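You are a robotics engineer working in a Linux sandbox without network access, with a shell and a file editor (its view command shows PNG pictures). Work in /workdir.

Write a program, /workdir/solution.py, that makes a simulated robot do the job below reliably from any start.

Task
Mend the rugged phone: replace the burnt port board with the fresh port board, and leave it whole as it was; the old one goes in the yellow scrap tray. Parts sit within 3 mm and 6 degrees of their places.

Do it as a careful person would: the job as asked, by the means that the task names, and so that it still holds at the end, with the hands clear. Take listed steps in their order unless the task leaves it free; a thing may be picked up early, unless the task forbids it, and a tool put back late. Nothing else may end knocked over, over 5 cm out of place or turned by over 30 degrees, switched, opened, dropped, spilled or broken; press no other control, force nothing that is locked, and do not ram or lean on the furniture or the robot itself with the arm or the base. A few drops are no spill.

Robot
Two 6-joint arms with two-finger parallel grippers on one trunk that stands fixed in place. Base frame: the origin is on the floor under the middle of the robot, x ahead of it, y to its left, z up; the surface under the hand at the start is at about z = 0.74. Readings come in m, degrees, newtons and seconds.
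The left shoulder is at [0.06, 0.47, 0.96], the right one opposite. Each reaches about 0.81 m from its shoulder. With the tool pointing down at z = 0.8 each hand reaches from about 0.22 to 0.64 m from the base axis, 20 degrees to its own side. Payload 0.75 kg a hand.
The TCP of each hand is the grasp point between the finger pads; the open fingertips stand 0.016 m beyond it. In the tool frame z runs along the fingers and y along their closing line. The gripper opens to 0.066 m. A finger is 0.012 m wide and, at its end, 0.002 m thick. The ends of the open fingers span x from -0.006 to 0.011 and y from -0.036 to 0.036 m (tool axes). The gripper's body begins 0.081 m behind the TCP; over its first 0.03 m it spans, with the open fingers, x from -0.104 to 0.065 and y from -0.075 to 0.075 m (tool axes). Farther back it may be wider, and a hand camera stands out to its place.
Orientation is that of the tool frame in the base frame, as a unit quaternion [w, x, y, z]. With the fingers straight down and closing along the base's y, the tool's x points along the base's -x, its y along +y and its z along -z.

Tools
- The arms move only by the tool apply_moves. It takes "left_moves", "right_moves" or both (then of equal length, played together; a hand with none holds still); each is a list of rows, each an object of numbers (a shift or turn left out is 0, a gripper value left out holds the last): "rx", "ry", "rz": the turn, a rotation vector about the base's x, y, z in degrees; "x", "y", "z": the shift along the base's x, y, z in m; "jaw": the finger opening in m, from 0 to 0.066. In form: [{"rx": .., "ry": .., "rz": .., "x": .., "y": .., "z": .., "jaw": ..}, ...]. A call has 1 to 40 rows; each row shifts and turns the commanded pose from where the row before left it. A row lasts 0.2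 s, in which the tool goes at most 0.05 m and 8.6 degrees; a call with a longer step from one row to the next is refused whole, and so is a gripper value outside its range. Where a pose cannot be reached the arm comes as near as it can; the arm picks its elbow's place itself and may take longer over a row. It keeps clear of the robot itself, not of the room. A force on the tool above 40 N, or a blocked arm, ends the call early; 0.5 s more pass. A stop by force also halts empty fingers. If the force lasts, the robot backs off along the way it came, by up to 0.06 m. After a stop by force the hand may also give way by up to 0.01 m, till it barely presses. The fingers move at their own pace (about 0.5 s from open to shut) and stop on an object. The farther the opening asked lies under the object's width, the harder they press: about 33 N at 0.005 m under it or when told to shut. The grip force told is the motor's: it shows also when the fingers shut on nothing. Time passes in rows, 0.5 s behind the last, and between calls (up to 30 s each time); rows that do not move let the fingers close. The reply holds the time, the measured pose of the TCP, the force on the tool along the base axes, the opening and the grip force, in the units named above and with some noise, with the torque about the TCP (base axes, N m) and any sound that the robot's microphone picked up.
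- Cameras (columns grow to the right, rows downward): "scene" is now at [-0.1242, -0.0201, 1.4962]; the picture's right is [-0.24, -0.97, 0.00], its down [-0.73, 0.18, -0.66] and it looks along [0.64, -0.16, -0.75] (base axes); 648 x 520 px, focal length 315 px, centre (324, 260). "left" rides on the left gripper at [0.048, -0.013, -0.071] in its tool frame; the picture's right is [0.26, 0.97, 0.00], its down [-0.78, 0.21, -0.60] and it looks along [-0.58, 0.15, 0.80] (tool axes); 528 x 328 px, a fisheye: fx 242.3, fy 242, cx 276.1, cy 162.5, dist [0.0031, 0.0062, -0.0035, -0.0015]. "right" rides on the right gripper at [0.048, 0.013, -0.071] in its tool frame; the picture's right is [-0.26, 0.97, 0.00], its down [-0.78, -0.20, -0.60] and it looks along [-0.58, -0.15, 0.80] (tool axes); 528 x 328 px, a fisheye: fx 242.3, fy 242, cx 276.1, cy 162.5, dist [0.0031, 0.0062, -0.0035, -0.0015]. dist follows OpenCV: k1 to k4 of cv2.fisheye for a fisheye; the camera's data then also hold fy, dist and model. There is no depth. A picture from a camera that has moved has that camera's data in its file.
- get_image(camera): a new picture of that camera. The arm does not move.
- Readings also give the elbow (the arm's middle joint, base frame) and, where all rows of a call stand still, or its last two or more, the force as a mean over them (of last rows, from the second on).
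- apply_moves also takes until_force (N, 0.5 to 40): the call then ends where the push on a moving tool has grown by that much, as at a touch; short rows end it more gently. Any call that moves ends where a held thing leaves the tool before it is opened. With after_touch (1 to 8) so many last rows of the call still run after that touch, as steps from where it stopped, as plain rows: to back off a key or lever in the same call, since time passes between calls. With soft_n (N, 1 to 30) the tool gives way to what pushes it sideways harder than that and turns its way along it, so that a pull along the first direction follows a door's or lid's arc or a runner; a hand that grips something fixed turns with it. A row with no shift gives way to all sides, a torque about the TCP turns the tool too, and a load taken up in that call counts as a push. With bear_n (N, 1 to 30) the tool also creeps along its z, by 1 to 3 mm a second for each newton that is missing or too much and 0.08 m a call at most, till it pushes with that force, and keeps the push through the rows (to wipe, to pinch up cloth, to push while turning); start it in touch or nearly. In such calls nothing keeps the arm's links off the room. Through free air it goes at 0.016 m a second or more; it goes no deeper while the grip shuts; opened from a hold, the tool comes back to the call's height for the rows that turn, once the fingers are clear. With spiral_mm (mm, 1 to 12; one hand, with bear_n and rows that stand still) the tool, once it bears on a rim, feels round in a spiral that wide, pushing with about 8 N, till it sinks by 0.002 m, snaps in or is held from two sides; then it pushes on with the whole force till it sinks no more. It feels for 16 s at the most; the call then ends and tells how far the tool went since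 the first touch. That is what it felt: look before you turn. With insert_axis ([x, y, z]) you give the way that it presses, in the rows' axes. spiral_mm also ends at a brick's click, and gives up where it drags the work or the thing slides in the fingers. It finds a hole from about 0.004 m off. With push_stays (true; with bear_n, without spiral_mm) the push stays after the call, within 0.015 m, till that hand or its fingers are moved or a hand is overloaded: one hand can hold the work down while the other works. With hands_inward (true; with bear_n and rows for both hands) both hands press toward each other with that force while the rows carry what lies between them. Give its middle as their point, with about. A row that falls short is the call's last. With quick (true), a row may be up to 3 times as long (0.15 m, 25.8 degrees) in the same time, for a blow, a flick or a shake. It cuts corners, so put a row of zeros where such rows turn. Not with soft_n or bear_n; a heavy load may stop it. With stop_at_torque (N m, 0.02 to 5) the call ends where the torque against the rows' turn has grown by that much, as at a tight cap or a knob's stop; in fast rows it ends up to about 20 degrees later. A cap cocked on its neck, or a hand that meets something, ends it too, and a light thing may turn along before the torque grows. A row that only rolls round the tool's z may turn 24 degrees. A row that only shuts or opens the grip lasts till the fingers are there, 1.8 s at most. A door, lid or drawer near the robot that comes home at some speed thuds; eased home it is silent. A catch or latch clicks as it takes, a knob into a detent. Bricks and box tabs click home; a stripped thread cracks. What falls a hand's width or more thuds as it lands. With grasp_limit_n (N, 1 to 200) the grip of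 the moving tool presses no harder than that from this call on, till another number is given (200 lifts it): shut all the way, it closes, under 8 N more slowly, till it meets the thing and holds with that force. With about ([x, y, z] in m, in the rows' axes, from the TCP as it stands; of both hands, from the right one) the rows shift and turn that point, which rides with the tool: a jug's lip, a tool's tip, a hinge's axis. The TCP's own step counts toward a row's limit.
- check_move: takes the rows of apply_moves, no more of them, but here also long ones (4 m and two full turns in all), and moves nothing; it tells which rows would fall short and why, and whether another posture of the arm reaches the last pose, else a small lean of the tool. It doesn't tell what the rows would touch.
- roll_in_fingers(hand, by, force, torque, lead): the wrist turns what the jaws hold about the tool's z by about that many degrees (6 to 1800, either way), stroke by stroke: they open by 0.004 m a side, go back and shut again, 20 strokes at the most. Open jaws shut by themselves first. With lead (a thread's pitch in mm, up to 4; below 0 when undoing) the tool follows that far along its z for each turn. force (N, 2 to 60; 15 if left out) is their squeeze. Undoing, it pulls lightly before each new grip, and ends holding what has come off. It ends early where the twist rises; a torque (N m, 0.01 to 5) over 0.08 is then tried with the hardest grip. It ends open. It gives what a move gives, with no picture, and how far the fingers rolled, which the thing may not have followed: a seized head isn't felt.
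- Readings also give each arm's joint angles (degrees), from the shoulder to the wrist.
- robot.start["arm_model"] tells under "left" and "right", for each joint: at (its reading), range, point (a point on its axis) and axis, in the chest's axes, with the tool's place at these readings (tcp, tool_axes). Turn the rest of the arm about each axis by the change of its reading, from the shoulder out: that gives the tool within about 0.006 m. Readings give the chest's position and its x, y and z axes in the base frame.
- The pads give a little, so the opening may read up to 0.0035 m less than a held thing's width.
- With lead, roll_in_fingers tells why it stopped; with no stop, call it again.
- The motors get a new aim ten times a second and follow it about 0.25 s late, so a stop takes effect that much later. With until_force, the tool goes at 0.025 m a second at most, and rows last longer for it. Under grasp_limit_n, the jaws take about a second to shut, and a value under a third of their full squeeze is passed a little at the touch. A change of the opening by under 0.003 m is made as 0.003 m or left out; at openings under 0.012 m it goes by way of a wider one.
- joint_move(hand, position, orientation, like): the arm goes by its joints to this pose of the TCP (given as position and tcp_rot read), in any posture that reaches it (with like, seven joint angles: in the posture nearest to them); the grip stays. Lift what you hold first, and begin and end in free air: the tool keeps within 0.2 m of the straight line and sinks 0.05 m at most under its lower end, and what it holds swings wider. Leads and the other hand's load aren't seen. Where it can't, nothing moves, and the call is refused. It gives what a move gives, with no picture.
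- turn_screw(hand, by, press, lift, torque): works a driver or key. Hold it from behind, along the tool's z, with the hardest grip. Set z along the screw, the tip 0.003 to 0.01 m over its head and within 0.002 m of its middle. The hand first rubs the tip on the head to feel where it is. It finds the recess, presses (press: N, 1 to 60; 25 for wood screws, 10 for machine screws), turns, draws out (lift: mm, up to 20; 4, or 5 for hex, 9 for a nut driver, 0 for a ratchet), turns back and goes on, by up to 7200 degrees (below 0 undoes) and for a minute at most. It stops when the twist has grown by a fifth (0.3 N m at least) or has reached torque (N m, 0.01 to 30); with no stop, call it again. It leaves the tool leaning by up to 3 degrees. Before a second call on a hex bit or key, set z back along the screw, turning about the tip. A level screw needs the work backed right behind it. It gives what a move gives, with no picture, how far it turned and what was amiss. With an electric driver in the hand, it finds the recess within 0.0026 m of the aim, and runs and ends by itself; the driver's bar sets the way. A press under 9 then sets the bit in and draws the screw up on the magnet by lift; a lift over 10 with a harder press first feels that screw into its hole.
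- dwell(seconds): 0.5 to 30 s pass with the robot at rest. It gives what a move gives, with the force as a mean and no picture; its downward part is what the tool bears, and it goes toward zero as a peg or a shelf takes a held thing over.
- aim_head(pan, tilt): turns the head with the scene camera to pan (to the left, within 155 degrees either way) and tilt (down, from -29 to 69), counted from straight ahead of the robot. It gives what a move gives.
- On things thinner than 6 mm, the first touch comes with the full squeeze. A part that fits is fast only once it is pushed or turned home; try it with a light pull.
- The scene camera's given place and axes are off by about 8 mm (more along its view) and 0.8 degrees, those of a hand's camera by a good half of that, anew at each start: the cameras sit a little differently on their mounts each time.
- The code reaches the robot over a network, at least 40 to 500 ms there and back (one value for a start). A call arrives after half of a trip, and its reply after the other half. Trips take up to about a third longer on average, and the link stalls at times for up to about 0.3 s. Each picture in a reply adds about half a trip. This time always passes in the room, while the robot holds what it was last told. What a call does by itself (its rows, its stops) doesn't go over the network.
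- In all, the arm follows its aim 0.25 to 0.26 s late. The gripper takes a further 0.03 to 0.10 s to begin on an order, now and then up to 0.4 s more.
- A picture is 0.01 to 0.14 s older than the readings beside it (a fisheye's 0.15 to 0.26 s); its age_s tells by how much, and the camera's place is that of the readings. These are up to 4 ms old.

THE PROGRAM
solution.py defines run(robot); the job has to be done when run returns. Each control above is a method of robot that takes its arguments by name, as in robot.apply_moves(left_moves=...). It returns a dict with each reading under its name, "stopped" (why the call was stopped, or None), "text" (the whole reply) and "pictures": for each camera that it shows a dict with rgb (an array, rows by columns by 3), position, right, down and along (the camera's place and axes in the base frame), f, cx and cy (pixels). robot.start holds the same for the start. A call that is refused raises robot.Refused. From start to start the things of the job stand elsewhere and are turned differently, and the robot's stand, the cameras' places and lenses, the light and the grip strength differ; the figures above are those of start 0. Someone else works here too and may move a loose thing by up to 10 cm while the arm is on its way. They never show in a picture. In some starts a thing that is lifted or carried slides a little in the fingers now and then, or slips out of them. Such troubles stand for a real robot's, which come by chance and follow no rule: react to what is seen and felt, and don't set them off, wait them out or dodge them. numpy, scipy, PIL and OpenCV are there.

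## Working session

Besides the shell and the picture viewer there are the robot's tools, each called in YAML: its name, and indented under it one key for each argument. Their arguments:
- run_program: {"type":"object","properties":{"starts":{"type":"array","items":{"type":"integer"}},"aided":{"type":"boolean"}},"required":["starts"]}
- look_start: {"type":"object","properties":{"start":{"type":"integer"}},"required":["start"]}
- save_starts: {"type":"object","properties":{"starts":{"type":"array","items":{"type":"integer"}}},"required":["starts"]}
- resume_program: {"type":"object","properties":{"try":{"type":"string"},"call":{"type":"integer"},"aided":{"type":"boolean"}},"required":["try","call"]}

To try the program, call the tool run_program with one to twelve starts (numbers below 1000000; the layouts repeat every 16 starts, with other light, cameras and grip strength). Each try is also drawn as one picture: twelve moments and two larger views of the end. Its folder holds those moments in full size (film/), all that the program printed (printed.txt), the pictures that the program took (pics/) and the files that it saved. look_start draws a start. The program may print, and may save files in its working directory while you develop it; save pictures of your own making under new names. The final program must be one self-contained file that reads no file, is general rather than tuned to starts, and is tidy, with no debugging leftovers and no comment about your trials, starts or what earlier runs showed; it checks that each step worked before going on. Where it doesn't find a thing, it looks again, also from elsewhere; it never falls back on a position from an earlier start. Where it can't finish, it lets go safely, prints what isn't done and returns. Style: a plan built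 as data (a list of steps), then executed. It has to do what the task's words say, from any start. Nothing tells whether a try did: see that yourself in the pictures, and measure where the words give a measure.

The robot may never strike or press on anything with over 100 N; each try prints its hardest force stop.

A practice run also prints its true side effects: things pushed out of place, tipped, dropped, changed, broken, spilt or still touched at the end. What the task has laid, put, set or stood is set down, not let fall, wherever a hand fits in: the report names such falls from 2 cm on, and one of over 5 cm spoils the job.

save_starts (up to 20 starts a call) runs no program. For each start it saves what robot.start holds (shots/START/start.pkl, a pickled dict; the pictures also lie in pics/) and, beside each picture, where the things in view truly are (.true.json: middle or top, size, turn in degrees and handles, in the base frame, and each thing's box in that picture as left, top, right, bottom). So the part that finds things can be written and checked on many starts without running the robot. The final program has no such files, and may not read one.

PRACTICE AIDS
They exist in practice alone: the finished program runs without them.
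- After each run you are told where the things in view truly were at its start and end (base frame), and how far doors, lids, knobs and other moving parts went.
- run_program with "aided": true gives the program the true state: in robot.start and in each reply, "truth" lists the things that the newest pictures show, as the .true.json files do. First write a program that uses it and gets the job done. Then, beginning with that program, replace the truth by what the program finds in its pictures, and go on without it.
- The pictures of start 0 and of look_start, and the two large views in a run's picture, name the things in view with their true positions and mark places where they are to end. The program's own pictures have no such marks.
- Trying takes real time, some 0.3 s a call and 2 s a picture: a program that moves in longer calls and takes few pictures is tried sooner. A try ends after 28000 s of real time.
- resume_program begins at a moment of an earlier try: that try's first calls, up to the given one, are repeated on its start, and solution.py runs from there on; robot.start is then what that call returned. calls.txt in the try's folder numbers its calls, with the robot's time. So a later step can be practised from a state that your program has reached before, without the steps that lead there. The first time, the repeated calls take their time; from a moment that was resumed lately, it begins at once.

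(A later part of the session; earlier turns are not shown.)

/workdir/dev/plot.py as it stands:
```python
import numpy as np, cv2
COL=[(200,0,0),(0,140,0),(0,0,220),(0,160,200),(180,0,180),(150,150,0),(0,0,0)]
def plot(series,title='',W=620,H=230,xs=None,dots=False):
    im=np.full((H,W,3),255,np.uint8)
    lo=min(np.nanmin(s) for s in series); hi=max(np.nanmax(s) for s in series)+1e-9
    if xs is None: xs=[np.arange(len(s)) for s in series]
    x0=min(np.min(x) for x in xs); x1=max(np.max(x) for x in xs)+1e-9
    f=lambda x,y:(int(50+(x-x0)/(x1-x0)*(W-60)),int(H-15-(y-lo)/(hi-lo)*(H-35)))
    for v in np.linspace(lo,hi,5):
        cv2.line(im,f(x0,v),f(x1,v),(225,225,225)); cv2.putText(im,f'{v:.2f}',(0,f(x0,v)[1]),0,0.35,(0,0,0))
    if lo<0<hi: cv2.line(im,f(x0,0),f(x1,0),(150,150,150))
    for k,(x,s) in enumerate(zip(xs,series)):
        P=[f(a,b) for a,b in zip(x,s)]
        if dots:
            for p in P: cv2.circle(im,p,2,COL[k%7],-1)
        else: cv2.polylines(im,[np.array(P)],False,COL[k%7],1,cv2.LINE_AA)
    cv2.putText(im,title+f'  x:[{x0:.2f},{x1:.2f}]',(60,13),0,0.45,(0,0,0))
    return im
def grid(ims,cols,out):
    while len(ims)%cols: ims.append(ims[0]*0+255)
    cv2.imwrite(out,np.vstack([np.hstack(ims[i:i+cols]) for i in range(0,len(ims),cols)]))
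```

```bash
cd /workdir && cat src/d_arm.py src/e_bench.py
```

```text
# ---------------------------------------------------------------- the arm

JOINTS = [0, 1, 3, 4, 5, 6]
PLAY = np.array([0.3, 0.8, 0.3, 0.18, 0.1, 0.25]) * DEG
SAG = np.array([0.0, 2.3, 1.3, 0.0, 0.0, 0.0]) * DEG
SHOULDER_MOST = 66.0 * DEG
ELBOW_LEAST = 28.0 * DEG
STILL = {"x": 0.0}
ROW_KEYS = ("x", "y", "z", "rx", "ry", "rz")
CREEP_TIME = np.array([15.0, 40.0, 12.0, 30.0, 30.0, 40.0])
SMALL_TURN = np.array([0.1, 0.08, 0.15, 0.1, 0.05, 0.15]) * DEG


class Chain:
    """The arm's kinematics."""

    def __init__(self, start):
        model, chest = start["arm_model"]["right"], np.array(start["chest position"])
        self.zero = np.radians(model["at"])[JOINTS]
        self.range = np.radians(model["range"])[JOINTS]
        self.range[1, 1], self.range[2, 0] = SHOULDER_MOST, ELBOW_LEAST
        self.points = np.array(model["point"])[JOINTS] + chest
        axes = np.array(model["axis"])[JOINTS]
        self.axes = axes / np.linalg.norm(axes, axis=1, keepdims=True)
        self.tool = pose(model["tcp"] + chest, Rotation.from_matrix(np.transpose(model["tool_axes"])).as_matrix())

    def forward(self, joints):
        """The tool's pose and its Jacobian."""
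        turns = Rotation.from_rotvec(self.axes * (joints - self.zero)[:, None]).as_matrix()
        link, axes, points = np.eye(4), [], []
        for axis, point, rotation in zip(self.axes, self.points, turns):
            axes.append(link[:3, :3] @ axis)
            points.append(apply(link, point))
            link = link @ pose(point - rotation @ point, rotation)
        tool = link @ self.tool
        return tool, np.vstack([np.cross(axes, tool[:3, 3] - np.array(points)).T, np.transpose(axes)])

    def solve(self, target, joints):
        """The joint angles next to the given ones that put the tool at the target; None if there are none."""
        for _ in range(40):
            tool, jacobian = self.forward(joints)
            step = np.linalg.solve(jacobian.T @ jacobian + 1e-7 * np.eye(6), jacobian.T @ gap(target, tool))
            joints = joints + step * min(1, 0.3 / (abs(step).max() + 1e-12))
            if abs(step).max() < 1e-6:
                return joints
        return None

    def allows(self, joints, margin=0):
        return joints is not None and ((joints > self.range[:, 0] + margin) & (joints < self.range[:, 1] - margin)).all()

    def posture(self, target):
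        """The joint angles, with the elbow up, that put the tool at the target; None if there are none."""
        away = target[:3, 3] - self.points[0]
        bearing = np.degrees(np.arctan2(away[1], away[0]))
        return self.solve(target, np.radians([bearing, 40, 65, 0, 75, wrap(bearing - yaw_of(target) + 180)]))


class Arm:
    """The right arm. A joint follows only once its aim leads it by its play, and it sags under gravity."""

    def __init__(self, robot):
        self.robot, self.chain, self.heard = robot, Chain(robot.start), []
        self.play, self.lead, self.offset = PLAY * 0.9, np.zeros(6), np.zeros(6)
        self.time = robot.start["time"]
        self.note(robot.start)
        self.aim = self.joints.copy()

    def note(self, reply):
        w, *xyz = reply["right_tcp_rot"]
        read = pose(reply["right_position"], Rotation.from_quat([*xyz, w]).as_matrix())
        joints = np.radians(reply["right_joint angles"])[JOINTS]
        tool, jacobian = self.chain.forward(joints)
        weights = 1 / spread(0.1, 0.045)
        matrix = np.vstack([jacobian * weights[:, None], np.eye(6) / (0.03 * DEG)])
        self.joints = joints + np.linalg.lstsq(matrix, np.r_[gap(read, tool) * weights, np.zeros(6)], rcond=None)[0]
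        self.read, self.jacobian = self.chain.forward(self.joints)
        self.width, self.twist = reply["right_grip_width"], reply["right_ft_torque"][2]
        for line in reply["text"].splitlines():
            self.heard += line.replace(",", " ").split()[1:] if line.startswith("heard:") else []
        self.lead *= np.exp((self.time - reply["time"]) / CREEP_TIME)
        self.time = reply["time"]

    def aim_for(self, joints, lead=0):
        """The aim that leads these joint angles by so much, with the sag made up for."""
        return joints - SAG * abs(self.chain.forward(joints)[1][2]) + self.offset + lead

    def anchor(self):
        """Set the aim outright, since rows only ever add to it."""
        self.aim, self.lead = self.aim_for(self.joints), np.zeros(6)
        target = self.chain.forward(self.aim)[0]
        orientation = np.roll(Rotation.from_matrix(target[:3, :3]).as_quat(), 1)
        like = np.insert(np.degrees(self.aim), 2, 0.0)
        self.note(self.robot.joint_move(hand="right", position=target[:3, 3].tolist(),
                                        orientation=orientation.tolist(), like=like.tolist()))

    def send(self, aims, free=True):
        """Lead the aim through some joint angles. In free air, learn how far off they end."""
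        rows, lead, last = [], self.lead, self.chain.forward(self.aim)[0]
        for aim in aims:
            target = self.chain.forward(aim)[0]
            step = gap(target, last)
            count = int(max(np.linalg.norm(step[:3]) / 0.049, np.linalg.norm(step[3:]) / (8.5 * DEG))) + 1
            rows += [dict(zip(ROW_KEYS, (step / count / spread(1 / MM, 1)).tolist()))] * count
            lead, last, self.aim = np.clip(lead + aim - self.aim, -self.play, self.play), target, aim
        for first in range(0, len(rows), 39):
            self.play_rows(rows[first:first + 39] + [STILL])
        self.lead = lead
        if free:
            self.offset += 0.3 * (self.aim - self.aim_for(self.joints, self.lead))

    def play_rows(self, rows, **options):
        reply = self.robot.apply_moves(right_moves=rows, **options)
        self.note(reply)
        if reply["stopped"]:
            raise Trouble(f"the arm was {reply['stopped']}")

    def path(self, start, targets, stride):
        """Joint angles along straight lines through some poses."""
        path = [self.joints]
        for target in targets:
            step = gap(target, start)
            count = int(max(np.linalg.norm(step[:3]) / stride, np.linalg.norm(step[3:]) / (7.5 * DEG))) + 1
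            for k in range(1, count + 1):
                path.append(self.chain.solve(shifted(start, step * k / count), path[-1]))
                if path[-1] is None:
                    break
            if not self.chain.allows(path[-1]):
                raise Trouble("a pose is out of reach")
            start = target

    def glide(self, *targets, stride=0.04, free=True):
        """Go straight through some poses, to within a few millimetres."""
        path = self.path(self.read, targets, stride)
        leads = np.clip(np.diff(path, axis=0) * 6, -self.play, self.play)
        aims = [self.aim_for(joints, lead) for joints, lead in zip(path[1:], leads)]
        self.send([self.aim_for(path[0], 0.7 * leads[0])] + aims + [aims[-1], self.aim_for(path[-1])], free)

    def push(self, step, rows=1):
        """Shift the aim, and with six numbers turn it, without regard to the play."""
        start, aims = self.chain.forward(self.aim)[0], [self.aim]
        for k in range(1, rows + 1):
            aims.append(self.chain.solve(shifted(start, np.asarray(step) * k / rows), aims[-1]))
            if aims[-1] is None:
                raise Trouble("a pose is out of reach")
        self.send(aims[1:], free=False)

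    def hop(self, target):
        """A short move in which only the joints that must turn are led past their play."""
        step = np.linalg.solve(self.jacobian, gap(target, self.read))
        goal, sides = self.joints + step, np.clip(step / SMALL_TURN, -1, 1)
        self.send([self.aim_for(goal, sides * self.play)] * 2 + [self.aim_for(goal)])
        self.play = np.clip(self.play + 0.2 * sides * (goal - self.joints), 0.6 * PLAY, 1.4 * PLAY)

    def trim(self, error, point, urge):
        """Work off a small level error of a point by shifting the aim only, since every turn of the aim jolts the tool.

        Sideways the base joint creeps. Outward the wrist follows, as the shoulder's aim moves within its play.
        """
        rates = self.jacobian[:3] + np.cross(self.jacobian[3:].T, point - self.read[:3, 3]).T
        sideways, outward = np.linalg.solve(rates[:2, [0, 4]], error[:2])
        slack = abs(np.sign(outward) * self.play[4] - self.lead[4])
        step = np.zeros(6)
        step[0] = (self.aim_for(self.joints) - self.aim)[0] + urge * np.clip(6 * sideways, -self.play[0], self.play[0])
        step[4] = 0.7 * outward + 0.5 * np.clip(outward / (0.1 * DEG), -1, 1) * slack
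        step[1] = -step[4]
        self.push(self.jacobian[:3] @ step)

    def settle(self, target, frame, within, tries):
        """Bring a frame that rides on the tool to where it is with the tool at the target, within six bounds."""
        trims = 0
        for _ in range(tries):
            error = gap(target @ frame, self.read @ frame)
            off = abs(error) > within
            if not off.any():
                return
            if off[2:].any() or np.linalg.norm(error[:2]) > 1.8 * MM or trims == 7:
                self.hop(target)
                trims = 0
            else:
                self.trim(error, (self.read @ frame)[:3, 3], 0.9 + 0.08 * trims)
                trims += 1

    def jaws(self, width):
        self.play_rows([{"jaw": float(width)}, STILL])

    def press(self, force):
        """Push along the fingers with some force, and draw back."""
        self.play_rows([STILL] * 12, bear_n=force)
        self.play_rows([{"z": 0.008}] * 4 + [STILL])
        self.anchor()


# ---------------------------------------------------------------- the bench

MAP_CELL = 2 * MM
MAP_REACH = 0.36
ARM_REACH = 0.58


def agrees(match, share=0.5):
    return match.count >= 12 and match.share >= share


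class Bench:
    """The things whose places are known, and a map of the distance to everything else."""

    def __init__(self):
        self.shapes = {name: Shape(blocks) for name, blocks in SHAPES.items()}
        self.things, self.last_seen, self.middle, self.clearance = {}, {}, None, None

    def bodies(self, but=None):
        return [body for body in self.things.values() if body is not but]

    def put(self, name, at):
        self.things[name] = Body(self.shapes[name], at, name)

    def lose(self, name):
        self.last_seen[name] = self.things.pop(name).pose[:2, 3]

    def seat(self, name):
        return self.things["phone"].pose @ PARTS[name].seat

    def put_phone(self, at):
        """Take the holder to stand at some pose, with the whole phone in it. Returns what shows of them."""
        self.middle = at[:2, 3]
        self.put("holder", at)
        self.put("phone", raised(at, 10 * MM))
        for name in ("cover", "battery", "speaker", "burnt board"):
            self.put(name, self.seat(name))
        return [self.things[name] for name in ("holder", "phone", "cover")]

    def match_phone(self, view, middle):
        """The pose, round some place, at which a picture shows the closed phone in its holder; or None."""
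        told, best = view.pose, (0.6, None)
        for at in seek(view, self.shapes["holder"], (*middle, BENCH_Z)):
            group = self.put_phone(at)
            matches = fit([view], group, {view: spread(10, 1.5), **dict.fromkeys(group, FIXED)}, (4, 3, 2)).values()
            at, view.pose = told @ inverse(view.pose) @ at, told
            if all(agrees(match, best[0]) for match in matches):
                best = min(match.share for match in matches), at
        return best[1]

    def level_under(self, body):
        """The height at which a body would lie level where it is."""
        x, y, width, length = body.shape.blocks[0, :4]
        places = apply(body.pose, grid(width / 2, length / 2, 4 * MM).reshape(-1, 3) + (x, y, 0))
        below = [other for other in self.bodies(body) if body.name in PARTS or other.name == "holder"]
        below = [other for other in below if other.name != "cover"]
        return np.percentile(from_above(below, places)[0], 85)

    def levelled(self, body):
        return flat_pose(*body.pose[:2, 3], self.level_under(body), yaw_of(body.pose))

    def refit(self, views, body):
        """Fit a body that may have shifted in its plane. Returns the match."""
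        bodies = self.bodies(body) + [body]
        scan(views, bodies, body, lattice(x=(8, 1), y=(8, 1), rz=(8, 2)))
        return fit(views, bodies, {body: 3 * FLAT})[body]

    def refit_askew(self, views, body):
        """Fit a part that may lie level or askew, which takes pictures from two sides. Returns the match."""
        bodies, start, body.pose = self.bodies(body) + [body], body.pose, self.levelled(body)
        level, flat = self.refit(views, body), body.pose
        fits = [(fit(views, bodies, {body: ASKEW})[body], body.pose)]
        for body.pose in [] if agrees(fits[0][0], 0.85) else [flat, start]:
            scan(views, bodies, body, lattice((4, 1), (4, 1), (6, 1.5), (16, 8), (16, 8)))
            fits.append((fit(views, bodies, {body: ASKEW})[body], body.pose))
        match, body.pose = max(fits, key=lambda entry: entry[0].share)
        if match.share < level.share or (abs(gap(body.pose, flat)) < spread(0.9, 4))[2:5].all():
            match, body.pose = level, flat
        return match

    def locate(self, view, name, middle):
        """Seek a thing in a picture, round some place, taking it to lie level. Returns the match, or None."""
        body, eye, found = Body(self.shapes[name], flat_pose(*middle, BENCH_Z), name), view.pose[:3, 3], []
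        level = self.level_under(body)
        for body.pose in seek(view, body.shape, (*middle, level)):
            rise = (self.level_under(body) - level) / (eye[2] - level)
            body.pose = shifted(body.pose, (eye - body.pose[:3, 3]) * rise)
            if self.clearance is None or self.room(self.clearance, body.pose[:3, 3]) > 0:
                body.pose = self.levelled(body)
                match = self.refit([view], body)
                if agrees(match, 0.45 if name in PARTS else 0.7):
                    found.append((match.share * match.count ** 0.5, match, body.pose))
        if not found:
            return None
        _, match, at = max(found, key=lambda entry: entry[0])
        self.put(name, at)
        return match

    def map_clutter(self, view):
        """Note, for each place, the distance to the next that shows neither the bench top nor a known thing."""
        places = grid(MAP_REACH, MAP_REACH, MAP_CELL) + (*self.middle, BENCH_Z)
        pixels = view.project(places)
        seen = view.sees(pixels)
        view.hide([corners for body in self.bodies() for corners in body.solids()])
        known = cv2.dilate((seen & ~view.sees(pixels)).astype(np.uint8), np.ones((7, 7), np.uint8)) > 0
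        tones = np.log(cv2.GaussianBlur(sample(view.colour, pixels), (0, 0), 1.2) + 1e-3)
        hues = tones - tones.mean(-1, keepdims=True)
        near = seen & ~known & (np.linalg.norm(places[..., :2] - self.middle, axis=-1) < 0.15)
        bare = seen & (np.linalg.norm(hues - np.median(hues[near], axis=0), axis=-1) < 0.09)
        clutter = cv2.morphologyEx((~bare & ~known).astype(np.uint8), cv2.MORPH_OPEN, np.ones((3, 3), np.uint8))
        self.clearance = cv2.distanceTransform(1 - clutter, cv2.DIST_L2, 5) * MAP_CELL

    def cells(self, points):
        return (points[..., :2] - self.middle + MAP_REACH) / MAP_CELL

    def room(self, distances, points):
        return sample(distances, self.cells(points), cv2.INTER_NEAREST)

    def free_spots(self, name, shoulder):
        """Poses, best first, at which a part can lie on the bench with room for the hand and within its reach."""
        taken = np.zeros(self.clearance.shape, np.uint8)
        for corners in (c for body in self.bodies(self.things[name]) for c in body.solids()):
            cv2.fillConvexPoly(taken, cv2.convexHull(self.cells(corners).round().astype(np.int32)), 1)
        nearest = np.minimum(cv2.distanceTransform(1 - taken, cv2.DIST_L2, 5) * MAP_CELL, self.clearance)
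        grasp, half = PARTS[name].grasp, self.shapes[name].size
        fingers = apply(grasp, grid(6 * MM, PARTS[name].opening / 2 + 6 * MM, 3 * MM).reshape(-1, 3))
        footprint = np.vstack([grid(1, 1, 1 / 6).reshape(-1, 3) * half, fingers])
        places, spots = grid(0.27, 0.27, 5 * MM).reshape(-1, 1, 3) + (*self.middle, BENCH_Z), []
        for yaw in range(-120, 61, 15):
            rotation = turn("z", yaw).T
            room = self.room(nearest, places + footprint @ rotation).min(1)
            tips = places[:, 0] + grasp[:3, 3] @ rotation
            overhead = self.room(self.clearance, tips) * (np.linalg.norm((tips - shoulder)[:, :2], axis=1) < ARM_REACH)
            way = np.linalg.norm(places[:, 0] - self.seat(name)[:3, 3], axis=1)
            merit = 8 * np.minimum(room, 14 * MM) + 3 * np.minimum(overhead, 65 * MM) - way - 0.1 * MM * abs(yaw)
            spots += [(merit[k], (*places[k, 0], yaw)) for k in np.nonzero((room > 5 * MM) & (overhead > 40 * MM))[0]]
        return (flat_pose(*spot) for _, spot in sorted(spots, reverse=True))
```

```bash
cd /workdir && cat src/f_hand.py src/g_job.py
```

```text
# ---------------------------------------------------------------- the hand and its camera

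CARRY_Z = BENCH_Z + 45 * MM
WIDE_OPEN = 0.066
IN_FINGERS = spread((2, 0.4, 3), (0.6, 3, 0.6))
SLIDES = lattice(x=(8, 1), z=(8, 1), ry=(12, 3))


class Hand:
    """The right hand in the work frame: the arm's readings, with the correction that the last picture gave."""

    def __init__(self, robot, bench):
        self.robot, self.bench, self.arm = robot, bench, Arm(robot)
        self.mount, self.correction, self.fixed_at = MOUNT, np.zeros(6), self.arm.read
        self.held, self.grip, self.matches = None, None, {}

    @property
    def pose(self):
        return shifted(self.arm.read @ TIPS, self.correction)

    def reading(self, target):
        return shifted(target, -self.correction) @ inverse(TIPS)

    def reaches(self, target):
        return self.arm.chain.allows(self.arm.chain.posture(self.reading(target)), 1.5 * DEG)

    def holding(self, at):
        """The hand's pose that puts the held part at some pose."""
        return at @ inverse(self.grip)

    def glide(self, target, **options):
        self.arm.glide(self.reading(target), **options)

    def settle(self, target, within, tries, frame=np.eye(4)):
        self.arm.settle(self.reading(target), TIPS @ frame, within, tries)

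    def aloft(self, target):
        """A pose raised, if need be, till the fingers and what they hold pass over everything on the bench."""
        points = apply(self.grip, np.vstack(self.held.shape.solids)) if self.held else [(0, 0, 12 * MM)]
        return raised(target, max(CARRY_Z - apply(target, points)[:, 2].min(), 0))

    def rise(self):
        if self.aloft(self.pose)[2, 3] > self.pose[2, 3] + 3 * MM:
            self.glide(self.aloft(self.pose), stride=0.015)

    def travel(self, target):
        """Go up, and across to a pose or to the carrying height over it. The wrist turns the way its stops allow."""
        self.rise()
        chain, end = self.arm.chain, self.reading(self.aloft(target))
        joints = chain.posture(end)
        if not chain.allows(joints):
            raise Trouble("a pose is out of reach")
        halfway = pose((self.arm.read + end)[:3, 3] / 2, chain.forward((self.arm.joints + joints) / 2)[0][:3, :3])
        self.arm.glide(halfway, end, stride=0.025 if self.held else 0.04)

    def picture(self):
        view = View(self.robot.get_image(camera="right")["pictures"]["right"])
        view.pose = self.pose @ self.mount
        view.hide(Body(Fingers(self.arm.width), self.pose).solids())
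        return view

    def calibrate(self, picture):
        """Find how the camera sits on the hand from a picture of the open fingers. Returns whether they showed."""
        view, fingers = View(picture), Body(Fingers(self.arm.width), inverse(MOUNT))
        view.pose = np.eye(4)
        scan([view], [], fingers, lattice((12, 1), (8, 1), (12, 1.5)))
        view.pose, fingers.pose = inverse(fingers.pose), np.eye(4)
        match = fit([view], [], {view: spread(3, 0.5), fingers: FIXED}, (5, 3, 2))[fingers]
        self.mount = view.pose
        return agrees(match, 0.6)

    def look(self):
        """Take a picture, and from it correct the poses of the hand, of what it holds and of the things in sight."""
        self.feel()
        view = self.picture()
        clear, self.matches = view.clear, {}
        if self.held:
            self.held.pose = self.pose @ self.grip
            self.matches[self.held] = self.follow(view)
            view.hide(self.held.solids())
        self.fix(view, min(np.linalg.norm(gap(self.arm.read, self.fixed_at) / spread(150, 90)), 1.5))
        if self.held:
            self.held.pose = self.pose @ self.grip
        view.clear = clear
        return view

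    def fix(self, view, unrest):
        """Fit the camera to those things that lie where they did; the unrest tells how far the hand has come."""
        bodies = self.bench.bodies(self.held)
        before = {thing: thing.pose for thing in [view] + bodies}
        doubt, reach = spread(0.8 + 4 * unrest, 0.35 + 1.4 * unrest), (0.5 + 2.5 * unrest, 0.5)
        marks = bodies
        while marks:
            snap(view, bodies, marks, lattice(rx=reach, ry=reach))
            loose = {body: FIXED if body.name == "holder" else FLAT for body in marks}
            self.matches.update(fit([view], bodies, {view: doubt, **loose}, priors=before))
            stray = [body for body in marks if self.matches[body].count >= 12 and not agrees(self.matches[body], 0.4)]
            if not stray and any(agrees(self.matches[body]) for body in marks):
                self.correction = gap(view.pose @ inverse(self.mount), self.arm.read @ TIPS)
                self.fixed_at = self.arm.read
                return
            for thing, at in before.items():
                thing.pose = at
            marks = [body for body in marks if stray and body not in stray]

    def follow(self, view):
        """Note where the held part has slid to, if the picture shows that it has. Returns its match."""
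        held, axes = self.held, self.grip[:3, :3]
        kept, edges = held.pose, edges_of(view, held, [])
        scan([view], [], held, (SLIDES.reshape(-1, 3) @ axes).reshape(-1, 6))
        doubt = (IN_FINGERS.reshape(2, 3) @ abs(axes)).ravel()
        match = fit([view], [], {held: doubt}, (3, 2, 2), {held: kept})[held]
        moves = abs(((view.project(apply(held.pose, edges.points)) - edges.pixels) * edges.normals).sum(1))
        if agrees(match, 0.35) and (moves > 0.6).mean() > 0.1:
            self.grip = inverse(self.pose) @ held.pose
        held.pose = self.pose @ self.grip
        return match

    def hold(self, body, view):
        self.held, self.grip, body.marks = body, inverse(self.pose) @ body.pose, face_marks(view, body)

    def feel(self):
        """Check that the fingers still hold their part."""
        if self.held and self.arm.width < PARTS[self.held.name].width - 4 * MM:
            name, self.held.pose, self.held = self.held.name, self.pose @ self.grip, None
            self.bench.lose(name)
            raise Trouble(f"the {name} slipped out of the fingers")

    def let_go(self, at):
        """Open the fingers, and take the part to come to rest at some pose."""
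        body, self.held = self.held, None
        body.pose, body.marks = at, None
        self.arm.jaws(PARTS[body.name].opening)


# ---------------------------------------------------------------- the job

ATTEMPTS = 5
HOVER = 1.3 * MM
PRESS_FORCES = (22, 29)
ROUND_PHONE = [(-0.13, 0.08), (0, 0.12), (0, 0), (-0.13, -0.08), (0, -0.12), (0.12, -0.05), (0.12, 0.08), (-0.2, 0)]


class Job:
    """The steps of the plan. Each checks its own result, raises Trouble if that is wrong, and can be tried again."""

    def __init__(self, robot):
        self.robot, self.bench = robot, Bench()
        self.hand = Hand(robot, self.bench)
        self.arm = self.hand.arm

    # ---- finding things

    def make_ready(self):
        """Move the left hand out of the way, and learn how the right one's camera sits."""
        aside = max(0.27 - self.robot.start["left_position"][1], 0)
        self.robot.apply_moves(left_moves=[{"y": aside / 8}] * 8)
        self.arm.anchor()
        self.arm.jaws(WIDE_OPEN)

    def calibrate(self):
        for back in (0, 0.04, 0.04):
            self.hand.glide(shifted(self.hand.pose, np.array([-back, back, 0])))
            if self.hand.calibrate(self.robot.get_image(camera="right")["pictures"]["right"]):
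                return
        raise Trouble("the fingers don't show in the hand's camera")

    def find_phone(self):
        """Find the phone with the head's camera, and then fix the hand against it with its own."""
        for aim in (None, (-15, 55), (-40, 50), (15, 50)):
            if aim:
                self.robot.aim_head(pan=aim[0], tilt=aim[1])
            self.scene = View(self.robot.get_image(camera="scene")["pictures"]["scene"])
            at = self.bench.match_phone(self.scene, (0.5, -0.1))
            if at is not None:
                break
        else:
            raise Trouble("the phone can't be found")
        holder = flat_pose(*at[:2, 3], BENCH_Z, yaw_of(at))
        for offset in ((-0.17, 0.02, 0.21), (-0.12, -0.03, 0.19), (-0.2, 0, 0.15)):
            self.hand.travel(hand_pose(holder[:3, 3] + offset))
            view = self.hand.picture()
            at = self.bench.match_phone(view, holder[:2, 3])
            self.bench.put_phone(holder)
            if at is not None:
                view.pose = holder @ inverse(at) @ view.pose
                self.hand.fix(view, 1.5)
                return
        raise Trouble("the phone doesn't show in the hand's camera")

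    def survey(self):
        """Find the things round the phone, and the bare places between them."""
        bench, view = self.bench, self.hand.look()
        bench.locate(view, "tray", bench.middle)
        if bench.locate(view, "board rest", bench.middle - (0.1, 0)):
            bench.last_seen["fresh board"] = bench.things["board rest"].pose[:2, 3]
        self.find("tray")
        self.find("fresh board")
        bodies, view = bench.bodies(), self.scene
        fit(view, bodies, {view: spread(15, 1.5), **dict.fromkeys(bodies, FIXED)}, (4, 3, 2))
        bench.map_clutter(view)

    def lookouts(self, name):
        """Places to seek a thing at, with the hand's pose for each: where it was last seen, then the whole bench.

        The camera looks aslant, since from straight above the lamp's sheen hides a glossy thing.
        """
        middle = self.bench.middle
        last = self.bench.last_seen.get(name, middle - (0.1, 0))
        places = [(last, yaw) for yaw in (0, 60, -50)] + [(middle + offset, 0) for offset in ROUND_PHONE]
        away = (-0.06, 0, 0.07) if self.hand.held else (-0.09, 0, 0.12)
        lookouts = [(xy, flat_pose(*xy, BENCH_Z, yaw) @ hand_pose(away)) for xy, yaw in places]
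        return [(xy, at) for xy, at in lookouts if self.hand.reaches(at)]

    def find(self, name):
        """The body of a thing; if its place isn't known, it is sought from one lookout after another."""
        bench, hand = self.bench, self.hand
        for place, lookout in [] if name in bench.things else self.lookouts(name):
            if not hand.held:
                self.arm.jaws(WIDE_OPEN)
            hand.travel(lookout)
            view = hand.look()
            rest = bench.things.get("board rest")
            if name == "fresh board" and not (rest and agrees(hand.matches[rest])):
                bench.things.pop("board rest", None)
                bench.locate(view, "board rest", place)
            if bench.locate(view, name, place):
                break
        if name not in bench.things:
            raise Trouble(f"the {name} can't be found")
        return bench.things[name]

    def sight(self, body):
        """Look, and make sure that a thing still lies where it did."""
        view = self.hand.look()
        if not agrees(self.hand.matches[body], 0.6) and not agrees(self.bench.refit(view, body)):
            self.bench.lose(body.name)
            raise Trouble(f"the {body.name} isn't where it was")

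    # ---- taking and setting down

    def clipped(self):
        """Whether the cover is fast on the phone, going by the last sound of its clips."""
        return (["snap"] + [sound for sound in self.arm.heard if sound in ("pop", "snap")])[-1] == "snap"

    def take(self, name):
        """Grip a part and lift it to the carrying height."""
        hand, spec = self.hand, PARTS[name]
        if hand.held:
            return
        body = self.find(name)
        clear = body.shape.size[2] - spec.grasp[2, 3]
        over = lambda height: raised(body.pose @ spec.grasp, height)
        hand.travel(over(clear + 25 * MM))
        self.arm.jaws(spec.opening)
        self.sight(body)
        hand.glide(over(clear + 6 * MM), stride=0.02)
        self.sight(body)
        hand.settle(over(clear + 5 * MM), spread((1.2, 1.2, 2), 1.5), 12)
        self.sight(body)
        grasp = over(0)
        hand.glide(raised(grasp, 2.5 * MM))
        hand.look()
        hand.settle(raised(grasp, 2 * MM), spread((1.2, 1.2, 1), 1.5), 6)
        self.arm.jaws(spec.width + 3.7 * MM)
        hand.settle(grasp, spread((1.5, 1.5, 0.7), 1.5), 3)
        self.arm.jaws(0)
        if abs(self.arm.width - spec.width) > 2 * MM:
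            raise Trouble(f"the fingers missed the {name}")
        self.sight(body)
        hand.hold(body)
        gripped = hand.pose
        if name == "cover" and self.clipped():
            self.unclip()
        hand.glide(raised(gripped, 14 * MM), stride=0.005, free=False)
        hand.look()
        hand.rise()

    def unclip(self):
        """Twist the phone against its holder, so that it stays down, and pull at the cover till it pops off."""
        arm, start, twisted = self.arm, self.arm.read[2, 3], 0
        for pulls in range(30):
            more = np.clip((0.72 + arm.twist) / 0.17, 0, min(1.5, 10 - twisted))
            arm.push(np.array([0, 0, 2.5 * MM * (pulls >= 2), 0, 0, more * DEG]), rows=2)
            twisted += more
            if not self.clipped():
                return arm.anchor()
            if arm.read[2, 3] > start + 5 * MM:
                break
        arm.anchor()
        self.hand.glide(raised(self.hand.pose, start - arm.read[2, 3]), stride=0.003, free=False)
        self.hand.let_go(self.bench.seat("cover"))
        raise Trouble("the cover didn't come off")

    def set_down(self, at):
        """Lower the held part to a pose, let go and draw the hand up."""
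        hand, body = self.hand, self.hand.held
        hand.glide(hand.holding(raised(at, 7 * MM)), stride=0.015)
        hand.look()
        hand.glide(hand.holding(at), free=False)
        hand.look()
        hand.let_go(flat_pose(*body.pose[:2, 3], at[2, 3], yaw_of(body.pose)))
        hand.rise()
        self.sight(body)

    def lay_aside(self, name):
        """Take a part and lay it on a bare place of the bench."""
        hand = self.hand
        spots = self.bench.free_spots(self.find(name).name, self.arm.chain.points[0])
        spot = next((at for at in spots if hand.reaches(at @ PARTS[name].grasp)), None)
        if spot is None:
            raise Trouble(f"there is no room for the {name}")
        self.take(name)
        hand.travel(hand.holding(spot))
        hand.look()
        self.set_down(spot)

    def scrap(self, name):
        """Take a part and lay it in the middle of the tray."""
        hand = self.hand
        self.take(name)
        tray = self.find("tray")
        middle = lambda: flat_pose(*tray.pose[:2, 3], BENCH_Z + 4 * MM, (yaw_of(tray.pose) + 70) % 180 - 70)
        hand.travel(hand.holding(middle()))
        self.sight(tray)
        self.set_down(middle())
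        self.sight(tray)
        if (abs(apply(inverse(tray.pose), self.bench.things[name].pose[:3, 3])) > (0.035, 0.03, 0.012)).any():
            raise Trouble(f"the {name} isn't in the tray")

    def put_in(self, name):
        """Take a part, bring it just over the ribs of its seat in the phone and let it sink in."""
        hand, spec = self.hand, PARTS[name]
        self.take(name)
        body = hand.held
        over = lambda height: raised(self.bench.seat(name), spec.ribs + height)
        corner = np.linalg.norm(body.shape.size[:2])
        within = np.r_[np.minimum(spec.leeway[:2] / 3, 0.7 * MM), 1.1 * MM, 1.3 * DEG, 1.3 * DEG, 0.4 * MM / corner]
        hand.travel(hand.holding(over(0)))
        hand.look()
        hand.glide(hand.holding(over(HOVER + 1.5 * MM) @ pose((0, 1.5 * MM * (name == "cover"), 0))), stride=0.01)
        for slack in np.linspace(1.25, 2, 9):
            hand.look()
            if (abs(gap(over(HOVER), body.pose)) < within * slack).all():
                break
            hand.settle(hand.holding(over(HOVER)), within * slack / 1.25, 14, hand.grip)
        else:
            raise Trouble(f"the {name} doesn't come to rest over its seat")
        hand.let_go(self.bench.seat(name))
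        hand.rise()
        self.check_seated(name)

    def check_seated(self, name):
        body = self.find(name)
        match = self.bench.refit(self.hand.look(), body)
        if not agrees(match):
            self.bench.lose(name)
        if not agrees(match) or (abs(as_step(inverse(self.bench.seat(name)) @ body.pose)) > PARTS[name].leeway).any():
            raise Trouble(f"the {name} isn't in its seat")

    def close_up(self):
        """Lay the cover on, and press it by its handle till it snaps home."""
        hand = self.hand
        self.put_in("cover")
        for force in PRESS_FORCES:
            if self.clipped():
                break
            self.arm.jaws(0)
            cover = self.bench.things["cover"]
            for height in (12 * MM, 4 * MM):
                hand.glide(cover.pose @ hand_pose((0, 0, cover.shape.size[2] + height), 90), stride=0.015)
                hand.look()
            self.arm.press(force)
        if not self.clipped():
            raise Trouble("the cover didn't snap home")

    def withdraw(self):
        self.hand.rise()
        self.arm.jaws(WIDE_OPEN)
        self.hand.glide(raised(self.hand.pose, max(BENCH_Z + 0.16 - self.hand.pose[2, 3], 0)))

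    # ---- when something goes wrong

    def recover(self):
        """Bring the hand up into free air, opened unless it holds its part."""
        self.arm.anchor()
        if not self.hand.held and self.arm.width < WIDE_OPEN - 8 * MM:
            self.arm.jaws(self.arm.width + 8 * MM)
        self.hand.rise()

    def attempt(self, *actions):
        """Do some actions in turn. Returns what went wrong, or None."""
        try:
            for action in actions:
                action()
        except (Trouble, self.robot.Refused) as trouble:
            try:
                self.hand.feel()
            except Trouble as slip:
                return slip
            return trouble
        return None

    def do(self, step):
        """Carry out a step, trying again after a trouble. Returns whether it is done."""
        for _ in range(ATTEMPTS):
            trouble = self.attempt(lambda: step.action(self, *step.things))
            if not trouble:
                return True
            print(f"{step.words}: {trouble}")
            self.attempt(self.recover)
        return False

    def give_up(self):
        """Lay down what the hand holds, on a bare place or else where it is, and clear away."""
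        if self.hand.held:
            self.attempt(lambda: self.lay_aside(self.hand.held.name))
        if self.hand.held:
            body = self.hand.held
            self.attempt(self.recover, lambda: self.set_down(
                flat_pose(*body.pose[:2, 3], self.bench.level_under(body), yaw_of(body.pose))))
        self.attempt(self.recover, self.withdraw)


# ---------------------------------------------------------------- the plan

Step = namedtuple("Step", "words action things", defaults=[()])

PLAN = [
    Step("make the arms ready", Job.make_ready),
    Step("calibrate the hand's camera", Job.calibrate),
    Step("find the phone", Job.find_phone),
    Step("find the tray and the fresh board", Job.survey),
    Step("take the cover off", Job.lay_aside, ["cover"]),
    Step("take the battery out", Job.lay_aside, ["battery"]),
    Step("take the speaker out", Job.lay_aside, ["speaker"]),
    Step("put the burnt board in the tray", Job.scrap, ["burnt board"]),
    Step("put the fresh board in", Job.put_in, ["fresh board"]),
    Step("put the speaker back", Job.put_in, ["speaker"]),
    Step("put the battery back", Job.put_in, ["battery"]),
    Step("press the cover home", Job.close_up),
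    Step("draw the hand away", Job.withdraw),
]


def run(robot):
    job = Job(robot)
    for index, step in enumerate(PLAN):
        if not job.do(step):
            job.give_up()
            print("Not done: " + "; ".join(left.words for left in PLAN[index:]) + ".")
            return
    print("The phone is mended, and the burnt board lies in the tray.")
```

```bash
cd /workdir && cat dev/hooks.py dev/dv.py dev/build.sh; cat /tmp/a.py
```

```text
# ---- dev hooks
import pickle, time, traceback
np.set_printoptions(precision=2, suppress=True, linewidth=220)
LOG=[]; SET=[]; JOB=[]
_print=print; _file=open('log.txt','w')
def print(*a):
    _print(*a,file=_file,flush=True)
    if traceback.extract_stack()[-2].name in('do','run') : _print(*[str(x)[:150] for x in a])
def mm(t): return as_step(t)/spread(1,1)
KEY={'fresh board':'fresh port board','burnt board':'burnt port board','speaker':'speaker module','battery':'large battery','cover':'orange back cover','phone':'rugged phone','tray':'yellow scrap tray','board rest':'board rest'}
def _wrap(cls,name,f):
    old=getattr(cls,name); setattr(cls,name,lambda self,*a,**k: f(old,self,*a,**k))
class Spy:
    def __init__(s,r): s.r=r; s.last=None; s.truth=None; s.calls=0
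    def __getattr__(s,n):
        f=getattr(s.r,n)
        if n in('start','Refused'): return f
        def g(**k):
            s.calls+=1; out=f(**k)
            if n=='get_image': s.last=out['pictures'][k['camera']]; s.truth=out.get('truth')
            for l in out.get('text','').splitlines():
                if l.startswith('heard'): print('      ',l)
            if out.get('stopped'): print('       STOP',out['stopped'])
            return out
        return g
def _look(old,h):
    c=h.correction; g=h.grip; t=time.process_time(); v=old(h); T=h.bench.things; ph=inverse(T['phone'].pose)
    who=[f.name for f in traceback.extract_stack()[:-2] if f.name not in('<lambda>','_look','look','sight','attempt','do','_do','run','<module>')][-1]
    print(f'{h.arm.time:5.0f} #{h.robot.calls} L{len(LOG)} {who} tips',mm(ph@h.pose)[:3].round(1),'dc',((h.correction-c)/spread(1,1)).round(1),' '.join(f'{b.name[:4]}:{m.share:.2f}/{m.count}' for b,m in h.matches.items() if m.count>=12))
    if h.held: print('        ','SLID' if g is not h.grip else 'held',mm(inverse(h.grip))[:3].round(1),'at',mm(ph@h.held.pose).round(1),'w',h.arm.width,[(t['centre'],t['yaw'],t['tilt']) for t in h.robot.truth or [] if t['name']==KEY[h.held.name]] or '')
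    record(h,v,who); return v
def record(h,v,tag):
    pic=dict(h.robot.last); pic['rgb']=cv2.imencode('.png',pic['rgb'])[1]
    LOG.append(dict(tag=tag,call=h.robot.calls,pic=pic,pose=v.pose,truth=h.robot.truth,things={n:(b.pose.copy(),b.doubt) for n,b in h.bench.things.items()},read=h.arm.read,width=h.arm.width,mount=h.mount,correction=h.correction,held=h.held and h.held.name,grip=h.grip,heard=list(h.arm.heard),middle=h.bench.middle,last_seen=dict(h.bench.last_seen)))
_wrap(Hand,'look',_look)
def _settle(old,a,target,frame,within,tries):
    SET.clear(); SET.append((target,frame)); old(a,target,frame,within,tries)
    if len(SET)>1: print('         settle',' '.join(SET[1:]),'->',(gap(target@frame,a.read@frame)/spread(1,1)).round(1))
    SET.clear()
_wrap(Arm,'settle',_settle)
def _mv(tag):
    def f(old,a,*args):
        if SET: SET.append(tag+'%.1f,%.1f,%.1f,%.1f'%tuple((gap(SET[0][0]@SET[0][1],a.read@SET[0][1])/spread(1,1))[[0,1,2,5]]))
        old(a,*args)
    return f
_wrap(Arm,'hop',_mv('H')); _wrap(Arm,'trim',_mv(''))
def _push(old,a,step,rows=1):
    old(a,step,rows)
    if not SET: print('         push',(np.asarray(step)[[2,5]]/(MM,DEG)).round(1),'read',(a.read[:3,3]/MM).round(1),'twist',a.twist,'w',a.width)
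_wrap(Arm,'push',_push)
def _do(old,j,step):
    print(f'== {step.words} (t={j.arm.time:.0f}, call {j.robot.calls})'); return old(j,step)
_wrap(Job,'do',_do)
def _refit(old,b,view,body):
    m=old(b,view,body); print('         refit',body.name,f'{m.share:.2f}/{m.count}','askew' if body.doubt is ASKEW else '',mm(inverse(b.things['phone'].pose)@body.pose).round(1)); return m
_wrap(Bench,'refit',_refit)
def _locate(old,b,view,name,*a):
    r=old(b,view,name,*a); print('      locate',name,r and mm(b.things[name].pose).round(1)); return r
_wrap(Bench,'locate',_locate)
def _letgo(old,h,at):
    if h.held: print('         RELEASE',h.held.name,(gap(h.held.pose,at)/spread(1,1)).round(2))
    old(h,at)
_wrap(Hand,'let_go',_letgo)
def _cal(old,h,p):
    r=old(h,p); print('      mount',r,(gap(h.mount,MOUNT)/spread(1,1)).round(1)); return r
_wrap(Hand,'calibrate',_cal)
def _mp(old,b,view,*a):
    r=old(b,view,*a); print('      match_phone',None if r is None else mm(r).round(1)); return r
_wrap(Bench,'match_phone',_mp)
def _init(old,j,robot): old(j,robot); JOB.append(j)
_wrap(Job,'__init__',_init)
_run=run
def save():
    j=JOB[0]; pickle.dump(dict(looks=LOG,clearance=j.bench.clearance,model=j.robot.start['arm_model'],scene=getattr(j,'scene',None) and j.scene.pose),open('looks.pkl','wb'))
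def resume(robot,run,index):
    D=pickle.load(open(f'/workdir/runs/{run}/looks.pkl','rb')); L=D['looks'][index]; robot.start['arm_model']=D['model']
    j=Job(Spy(robot)); b,h=j.bench,j.hand; b.clearance,b.middle,b.last_seen=D['clearance'],L['middle'],L['last_seen']
    for n,(at,d) in L['things'].items(): b.put(n,at,d)
    h.mount,h.correction,j.arm.heard=L['mount'],L['correction'],L['heard']
    if L['held']: h.held,h.grip=b.things[L['held']],L['grip']
    j.arm.anchor(); return j
def run(robot):
    try: _run(Spy(robot))
    finally: save()
import sys,pickle,glob,time; sys.path.insert(0,'/workdir/dev')
from plot import *
for f in ('a_geom','b_model','c_vision','d_arm','e_bench','f_hand'): exec(open(f'/workdir/src/{f}.py').read())
np.set_printoptions(precision=3, suppress=True, linewidth=170)
def draw(view,bodies,sc=2,crop=None,dots=True,gamma=1.0,flip=True):
    im=(255*(view.rgb[...,::-1]/255.)**gamma).astype(np.uint8)
    im=cv2.resize(im,None,fx=sc,fy=sc,interpolation=cv2.INTER_CUBIC)
    if dots:
      for b in bodies:
        e=edges_of(view,b,bodies); e.find(2); er=e.errors()
        for p,w,r in zip(e.pixels,e.weights,er):
            cv2.circle(im,tuple((((p+0.5)*sc-0.5)*16).round().astype(int)),14,(0,255,0) if w>0 and abs(r)<0.7 else (0,255,255) if w>0 and abs(r)<1.2 else (255,0,255),-1,cv2.LINE_AA,4)
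    if crop is not None:
        x0,y0,x1,y1=[int(c*sc) for c in crop]; im=im[y0:y1,x0:x1]
    return np.ascontiguousarray(im[::-1,::-1]) if flip else im
def ortho(view,T,xr,yr,z,res=0.15,gamma=1.0,step=10):
    xs=np.arange(xr[0],xr[1],res); ys=np.arange(yr[1],yr[0],-res)
    X,Y=np.meshgrid(xs,ys); P=apply(T,np.stack([X,Y,X*0+z],-1)*MM)
    im=sample(view.rgb,view.project(P),cv2.INTER_CUBIC)[...,::-1]
    im=np.ascontiguousarray((255*(im/255.)**gamma).astype(np.uint8))
    for x in range(int(np.ceil(xr[0]/step))*step,int(xr[1]),step):
        u=int(round((x-xr[0])/res)); cv2.putText(im,str(x),(u+2,12),0,0.4,(0,255,255)); cv2.line(im,(u,0),(u,8),(0,255,255))
        for y in range(int(np.ceil(yr[0]/step))*step,int(yr[1]),step):
            v=int(round((yr[1]-y)/res)); cv2.putText(im,str(y),(2,v-2),0,0.4,(0,255,255)); cv2.drawMarker(im,(u,v),(0,255,255),0,5)
    return im
def logviews(path):
    out=[]; last=None
    for tag,r,c in pickle.load(open(path,'rb')):
        if 'right_position' in r: last=r
        if 'pictures' in r and 'right' in r['pictures'] and 'right_position' not in r:
            v=View(r['pictures']['right']); v.read=last; v.tag=tag; v.truth=r.get('truth'); out.append(v)
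    return out
from scipy.optimize import least_squares
def bundle(V,build,P,free,reaches=(8,5,3,2,2),verbose=True):
    """build(P,counts)-> {name:(blocks)}; each view has .scene(P)-> list of (name,pose). Fits P[free] and camera poses."""
    for reach in reaches:
        S={n:Shape(b) for n,b in build(P).items()}
        obs=[]
        for v in V:
            names=[n for n,_ in v.scene(P)]; B=[Body(S[n],T) for n,T in v.scene(P)]
            if not getattr(v,'fixed',False): fit(v,B,{v:spread(20,6)},(reach,))
            o=[]
            for b in B:
                e=Edges(v,b,B); e.find(v,reach); o.append(e)
            obs.append(o)
        def res(P,poses):
            S2={n:Shape(b,counts=S[n].counts) for n,b in build(P).items()}
            out=[]
            for v,o,T in zip(V,obs,poses):
                Ti=inverse(T)
                out.append(np.concatenate([((v.pixels(apply(Ti@Tb,S2[n].points[e.index]))-e.targets)*e.normals).sum(1) for (n,Tb),e in zip(v.scene(P),o)]))
            return out
        w0=[np.concatenate([e.weights for e in o]) for o in obs]
        for width in (reach,reach/2,max(reach/3,.7),max(reach/4,.5)):
            poses=[v.pose for v in V]; r0=res(P,poses); JP=[]
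            for k in free:
                Q=dict(P); Q[k]+=0.01; JP.append([(a-b)/0.01 for a,b in zip(res(Q,poses),r0)])
            JC=[]
            for k in range(6):
                d=np.zeros(6); d[k]=1e-5; JC.append([(a-b)/1e-5 for a,b in zip(res(P,[T@nudge(d) for T in poses]),r0)])
            n=len(free); N=n+6*len(V); H=np.diag(np.r_[np.full(n,0.3),np.tile(spread(20,6)**-2.,len(V))]); g=np.zeros(N)
            for i,v in enumerate(V):
                J=np.array([j[i] for j in JP]+[j[i]*(0 if getattr(v,'fixed',False) else 1) for j in JC]).T; w=w0[i]/(1+(r0[i]/width)**2)**2; ix=np.r_[np.arange(n),n+6*i+np.arange(6)]
                H[np.ix_(ix,ix)]+=J.T@(J*w[:,None]); g[ix]+=J.T@(w*r0[i])
            d=-np.linalg.solve(H,g)
            for k,x in zip(free,d): P[k]+=x
            for i,v in enumerate(V): v.pose=v.pose@nudge(d[n+6*i:n+6*i+6])
        r=np.concatenate(r0); w=np.concatenate(w0)>0
        if verbose: print('reach',reach,'median',np.median(abs(r[w])).round(3),'inl',((abs(r)<0.7)&w).mean().round(3))
    sd=np.sqrt(np.diag(np.linalg.inv(H)))
    print(', '.join(f'{k}={P[k]:.2f}±{s:.2f}' for k,s in zip(free,sd)))
    return P
def bodies_of(v,build,P):
    S={n:Shape(b) for n,b in build(P).items()}; return [Body(S[n],T) for n,T in v.scene(P)]
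def zoom(rgb,box,sc,gamma=0.5,step=20):
    x0,y0,x1,y1=box
    im=(255*(rgb[y0:y1,x0:x1,::-1]/255.)**gamma).astype(np.uint8); im=cv2.resize(im,None,fx=sc,fy=sc,interpolation=cv2.INTER_CUBIC)
    for x in range(-(-x0//step)*step,x1,step):
        u=int((x-x0+0.5)*sc); cv2.putText(im,str(x),(u+2,12),0,0.4,(0,255,255))
        for y in range(-(-y0//step)*step,y1,step):
            v=int((y-y0+0.5)*sc); cv2.putText(im,str(y),(2,v-2),0,0.4,(0,255,255)); cv2.drawMarker(im,(u,v),(0,255,255),0,5)
    return im
SH={n:Shape(b) for n,b in SHAPES.items()}
def looks(run,idx=None):
    out=[]; D=pickle.load(open(glob.glob(f'/workdir/runs/{run}_*/looks.pkl')[0] if len(run)<=3 else f'/workdir/runs/{run}/looks.pkl','rb'))
    for i,L in enumerate(D['looks']):
        if idx is not None and i not in idx and i-len(D['looks']) not in idx: continue
        pic=dict(L['pic']); pic['rgb']=cv2.imdecode(pic['rgb'],1)
        v=View(pic); v.pose=L['pose']; v.L=L; v.D=D; v.tag=f"{run} L{i} {L['tag']}"; v.i=i
        v.hand=shifted(L['read']@TIPS,L['correction']); v.hide(Body(Fingers(L['width']),v.hand).solids())
        b=v.bench=Bench(); b.clearance,b.middle=D['clearance'],L['middle']
        for n,(at,d) in L['things'].items(): b.put(n,at)
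        out.append(v)
    return out
def show(V,cols=2,sc=1.8,name='s1',**k): tile([label(draw(v,v.bench.bodies(),sc=sc,**k),v.tag) for v in V],cols,name)
def tile(ims,cols,name='s1'):
    H=max(i.shape[0] for i in ims); W=max(i.shape[1] for i in ims)
    ims=[cv2.copyMakeBorder(i,0,H-i.shape[0],0,W-i.shape[1],0) for i in ims]
    while len(ims)%cols: ims.append(ims[0]*0)
    cv2.imwrite(f'/workdir/pics/{name}.png',np.vstack([np.hstack(ims[i:i+cols]) for i in range(0,len(ims),cols)]))
def label(im,t): cv2.putText(im,str(t),(4,16),0,0.55,(255,255,0),1); return im
KEY={'fresh board':'fresh port board','burnt board':'burnt port board','speaker':'speaker module','battery':'large battery','cover':'orange back cover','phone':'rugged phone','tray':'yellow scrap tray','board rest':'board rest'}
def truth_of(v,name,V=()):
    for u in [v,*V]:
        for t in u.L['truth'] or []:
            if t['name']==KEY[name] and 'centre' in t: return t
#!/bin/bash
# build.sh [extra files...]
cd /workdir; cat src/[a-g]_*.py "$@" > solution.py; python3 -m py_compile solution.py && wc -l solution.py
exec(open('dev/dv.py').read())
class H(Hand):
    def __init__(s): pass
    pose=None
ims=[]
for r in eval(sys.argv[1]):
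    V=looks(r); print('##',r)
    for u,v in zip(V,V[1:]):
        name=v.L['held']
        if not name: continue
        if not u.L['held']:
            h=H(); h.pose=u.hand; body=u.bench.things[name]; t0=time.time(); h.hold(body,u); g0=h.grip; print(f'\n{name[:7]:7} n={len(body.marks.points)}',end=': ')
            if len(ims)<10:
                P=u.project(apply(body.pose,body.shape.points)); P=P[u.sees(P)]; c=(P.max(0)+P.min(0))/2; hh=max((P.max(0)-P.min(0)).max()/2+10,50); crop=(max(c[0]-hh,0),max(c[1]-hh,0),c[0]+hh,c[1]+hh)
                ims.append(draw(u,[body],sc=200/hh,crop=crop,gamma=0.6))
        h.pose=v.hand; body.pose=h.pose@h.grip; g=h.grip; m=h.follow(v)
        d=as_step(h.grip@inverse(g0))/spread(1,1)
        print(f'L{v.i} {m.share:.2f}',f'<{d[0]:.1f},{d[1]:.1f},{d[2]:.1f},{d[3]:.1f},{d[4]:.1f},{d[5]:.1f}>' if g is not h.grip else '',end=' ')
    print()
tile(ims,5,sys.argv[2])
```

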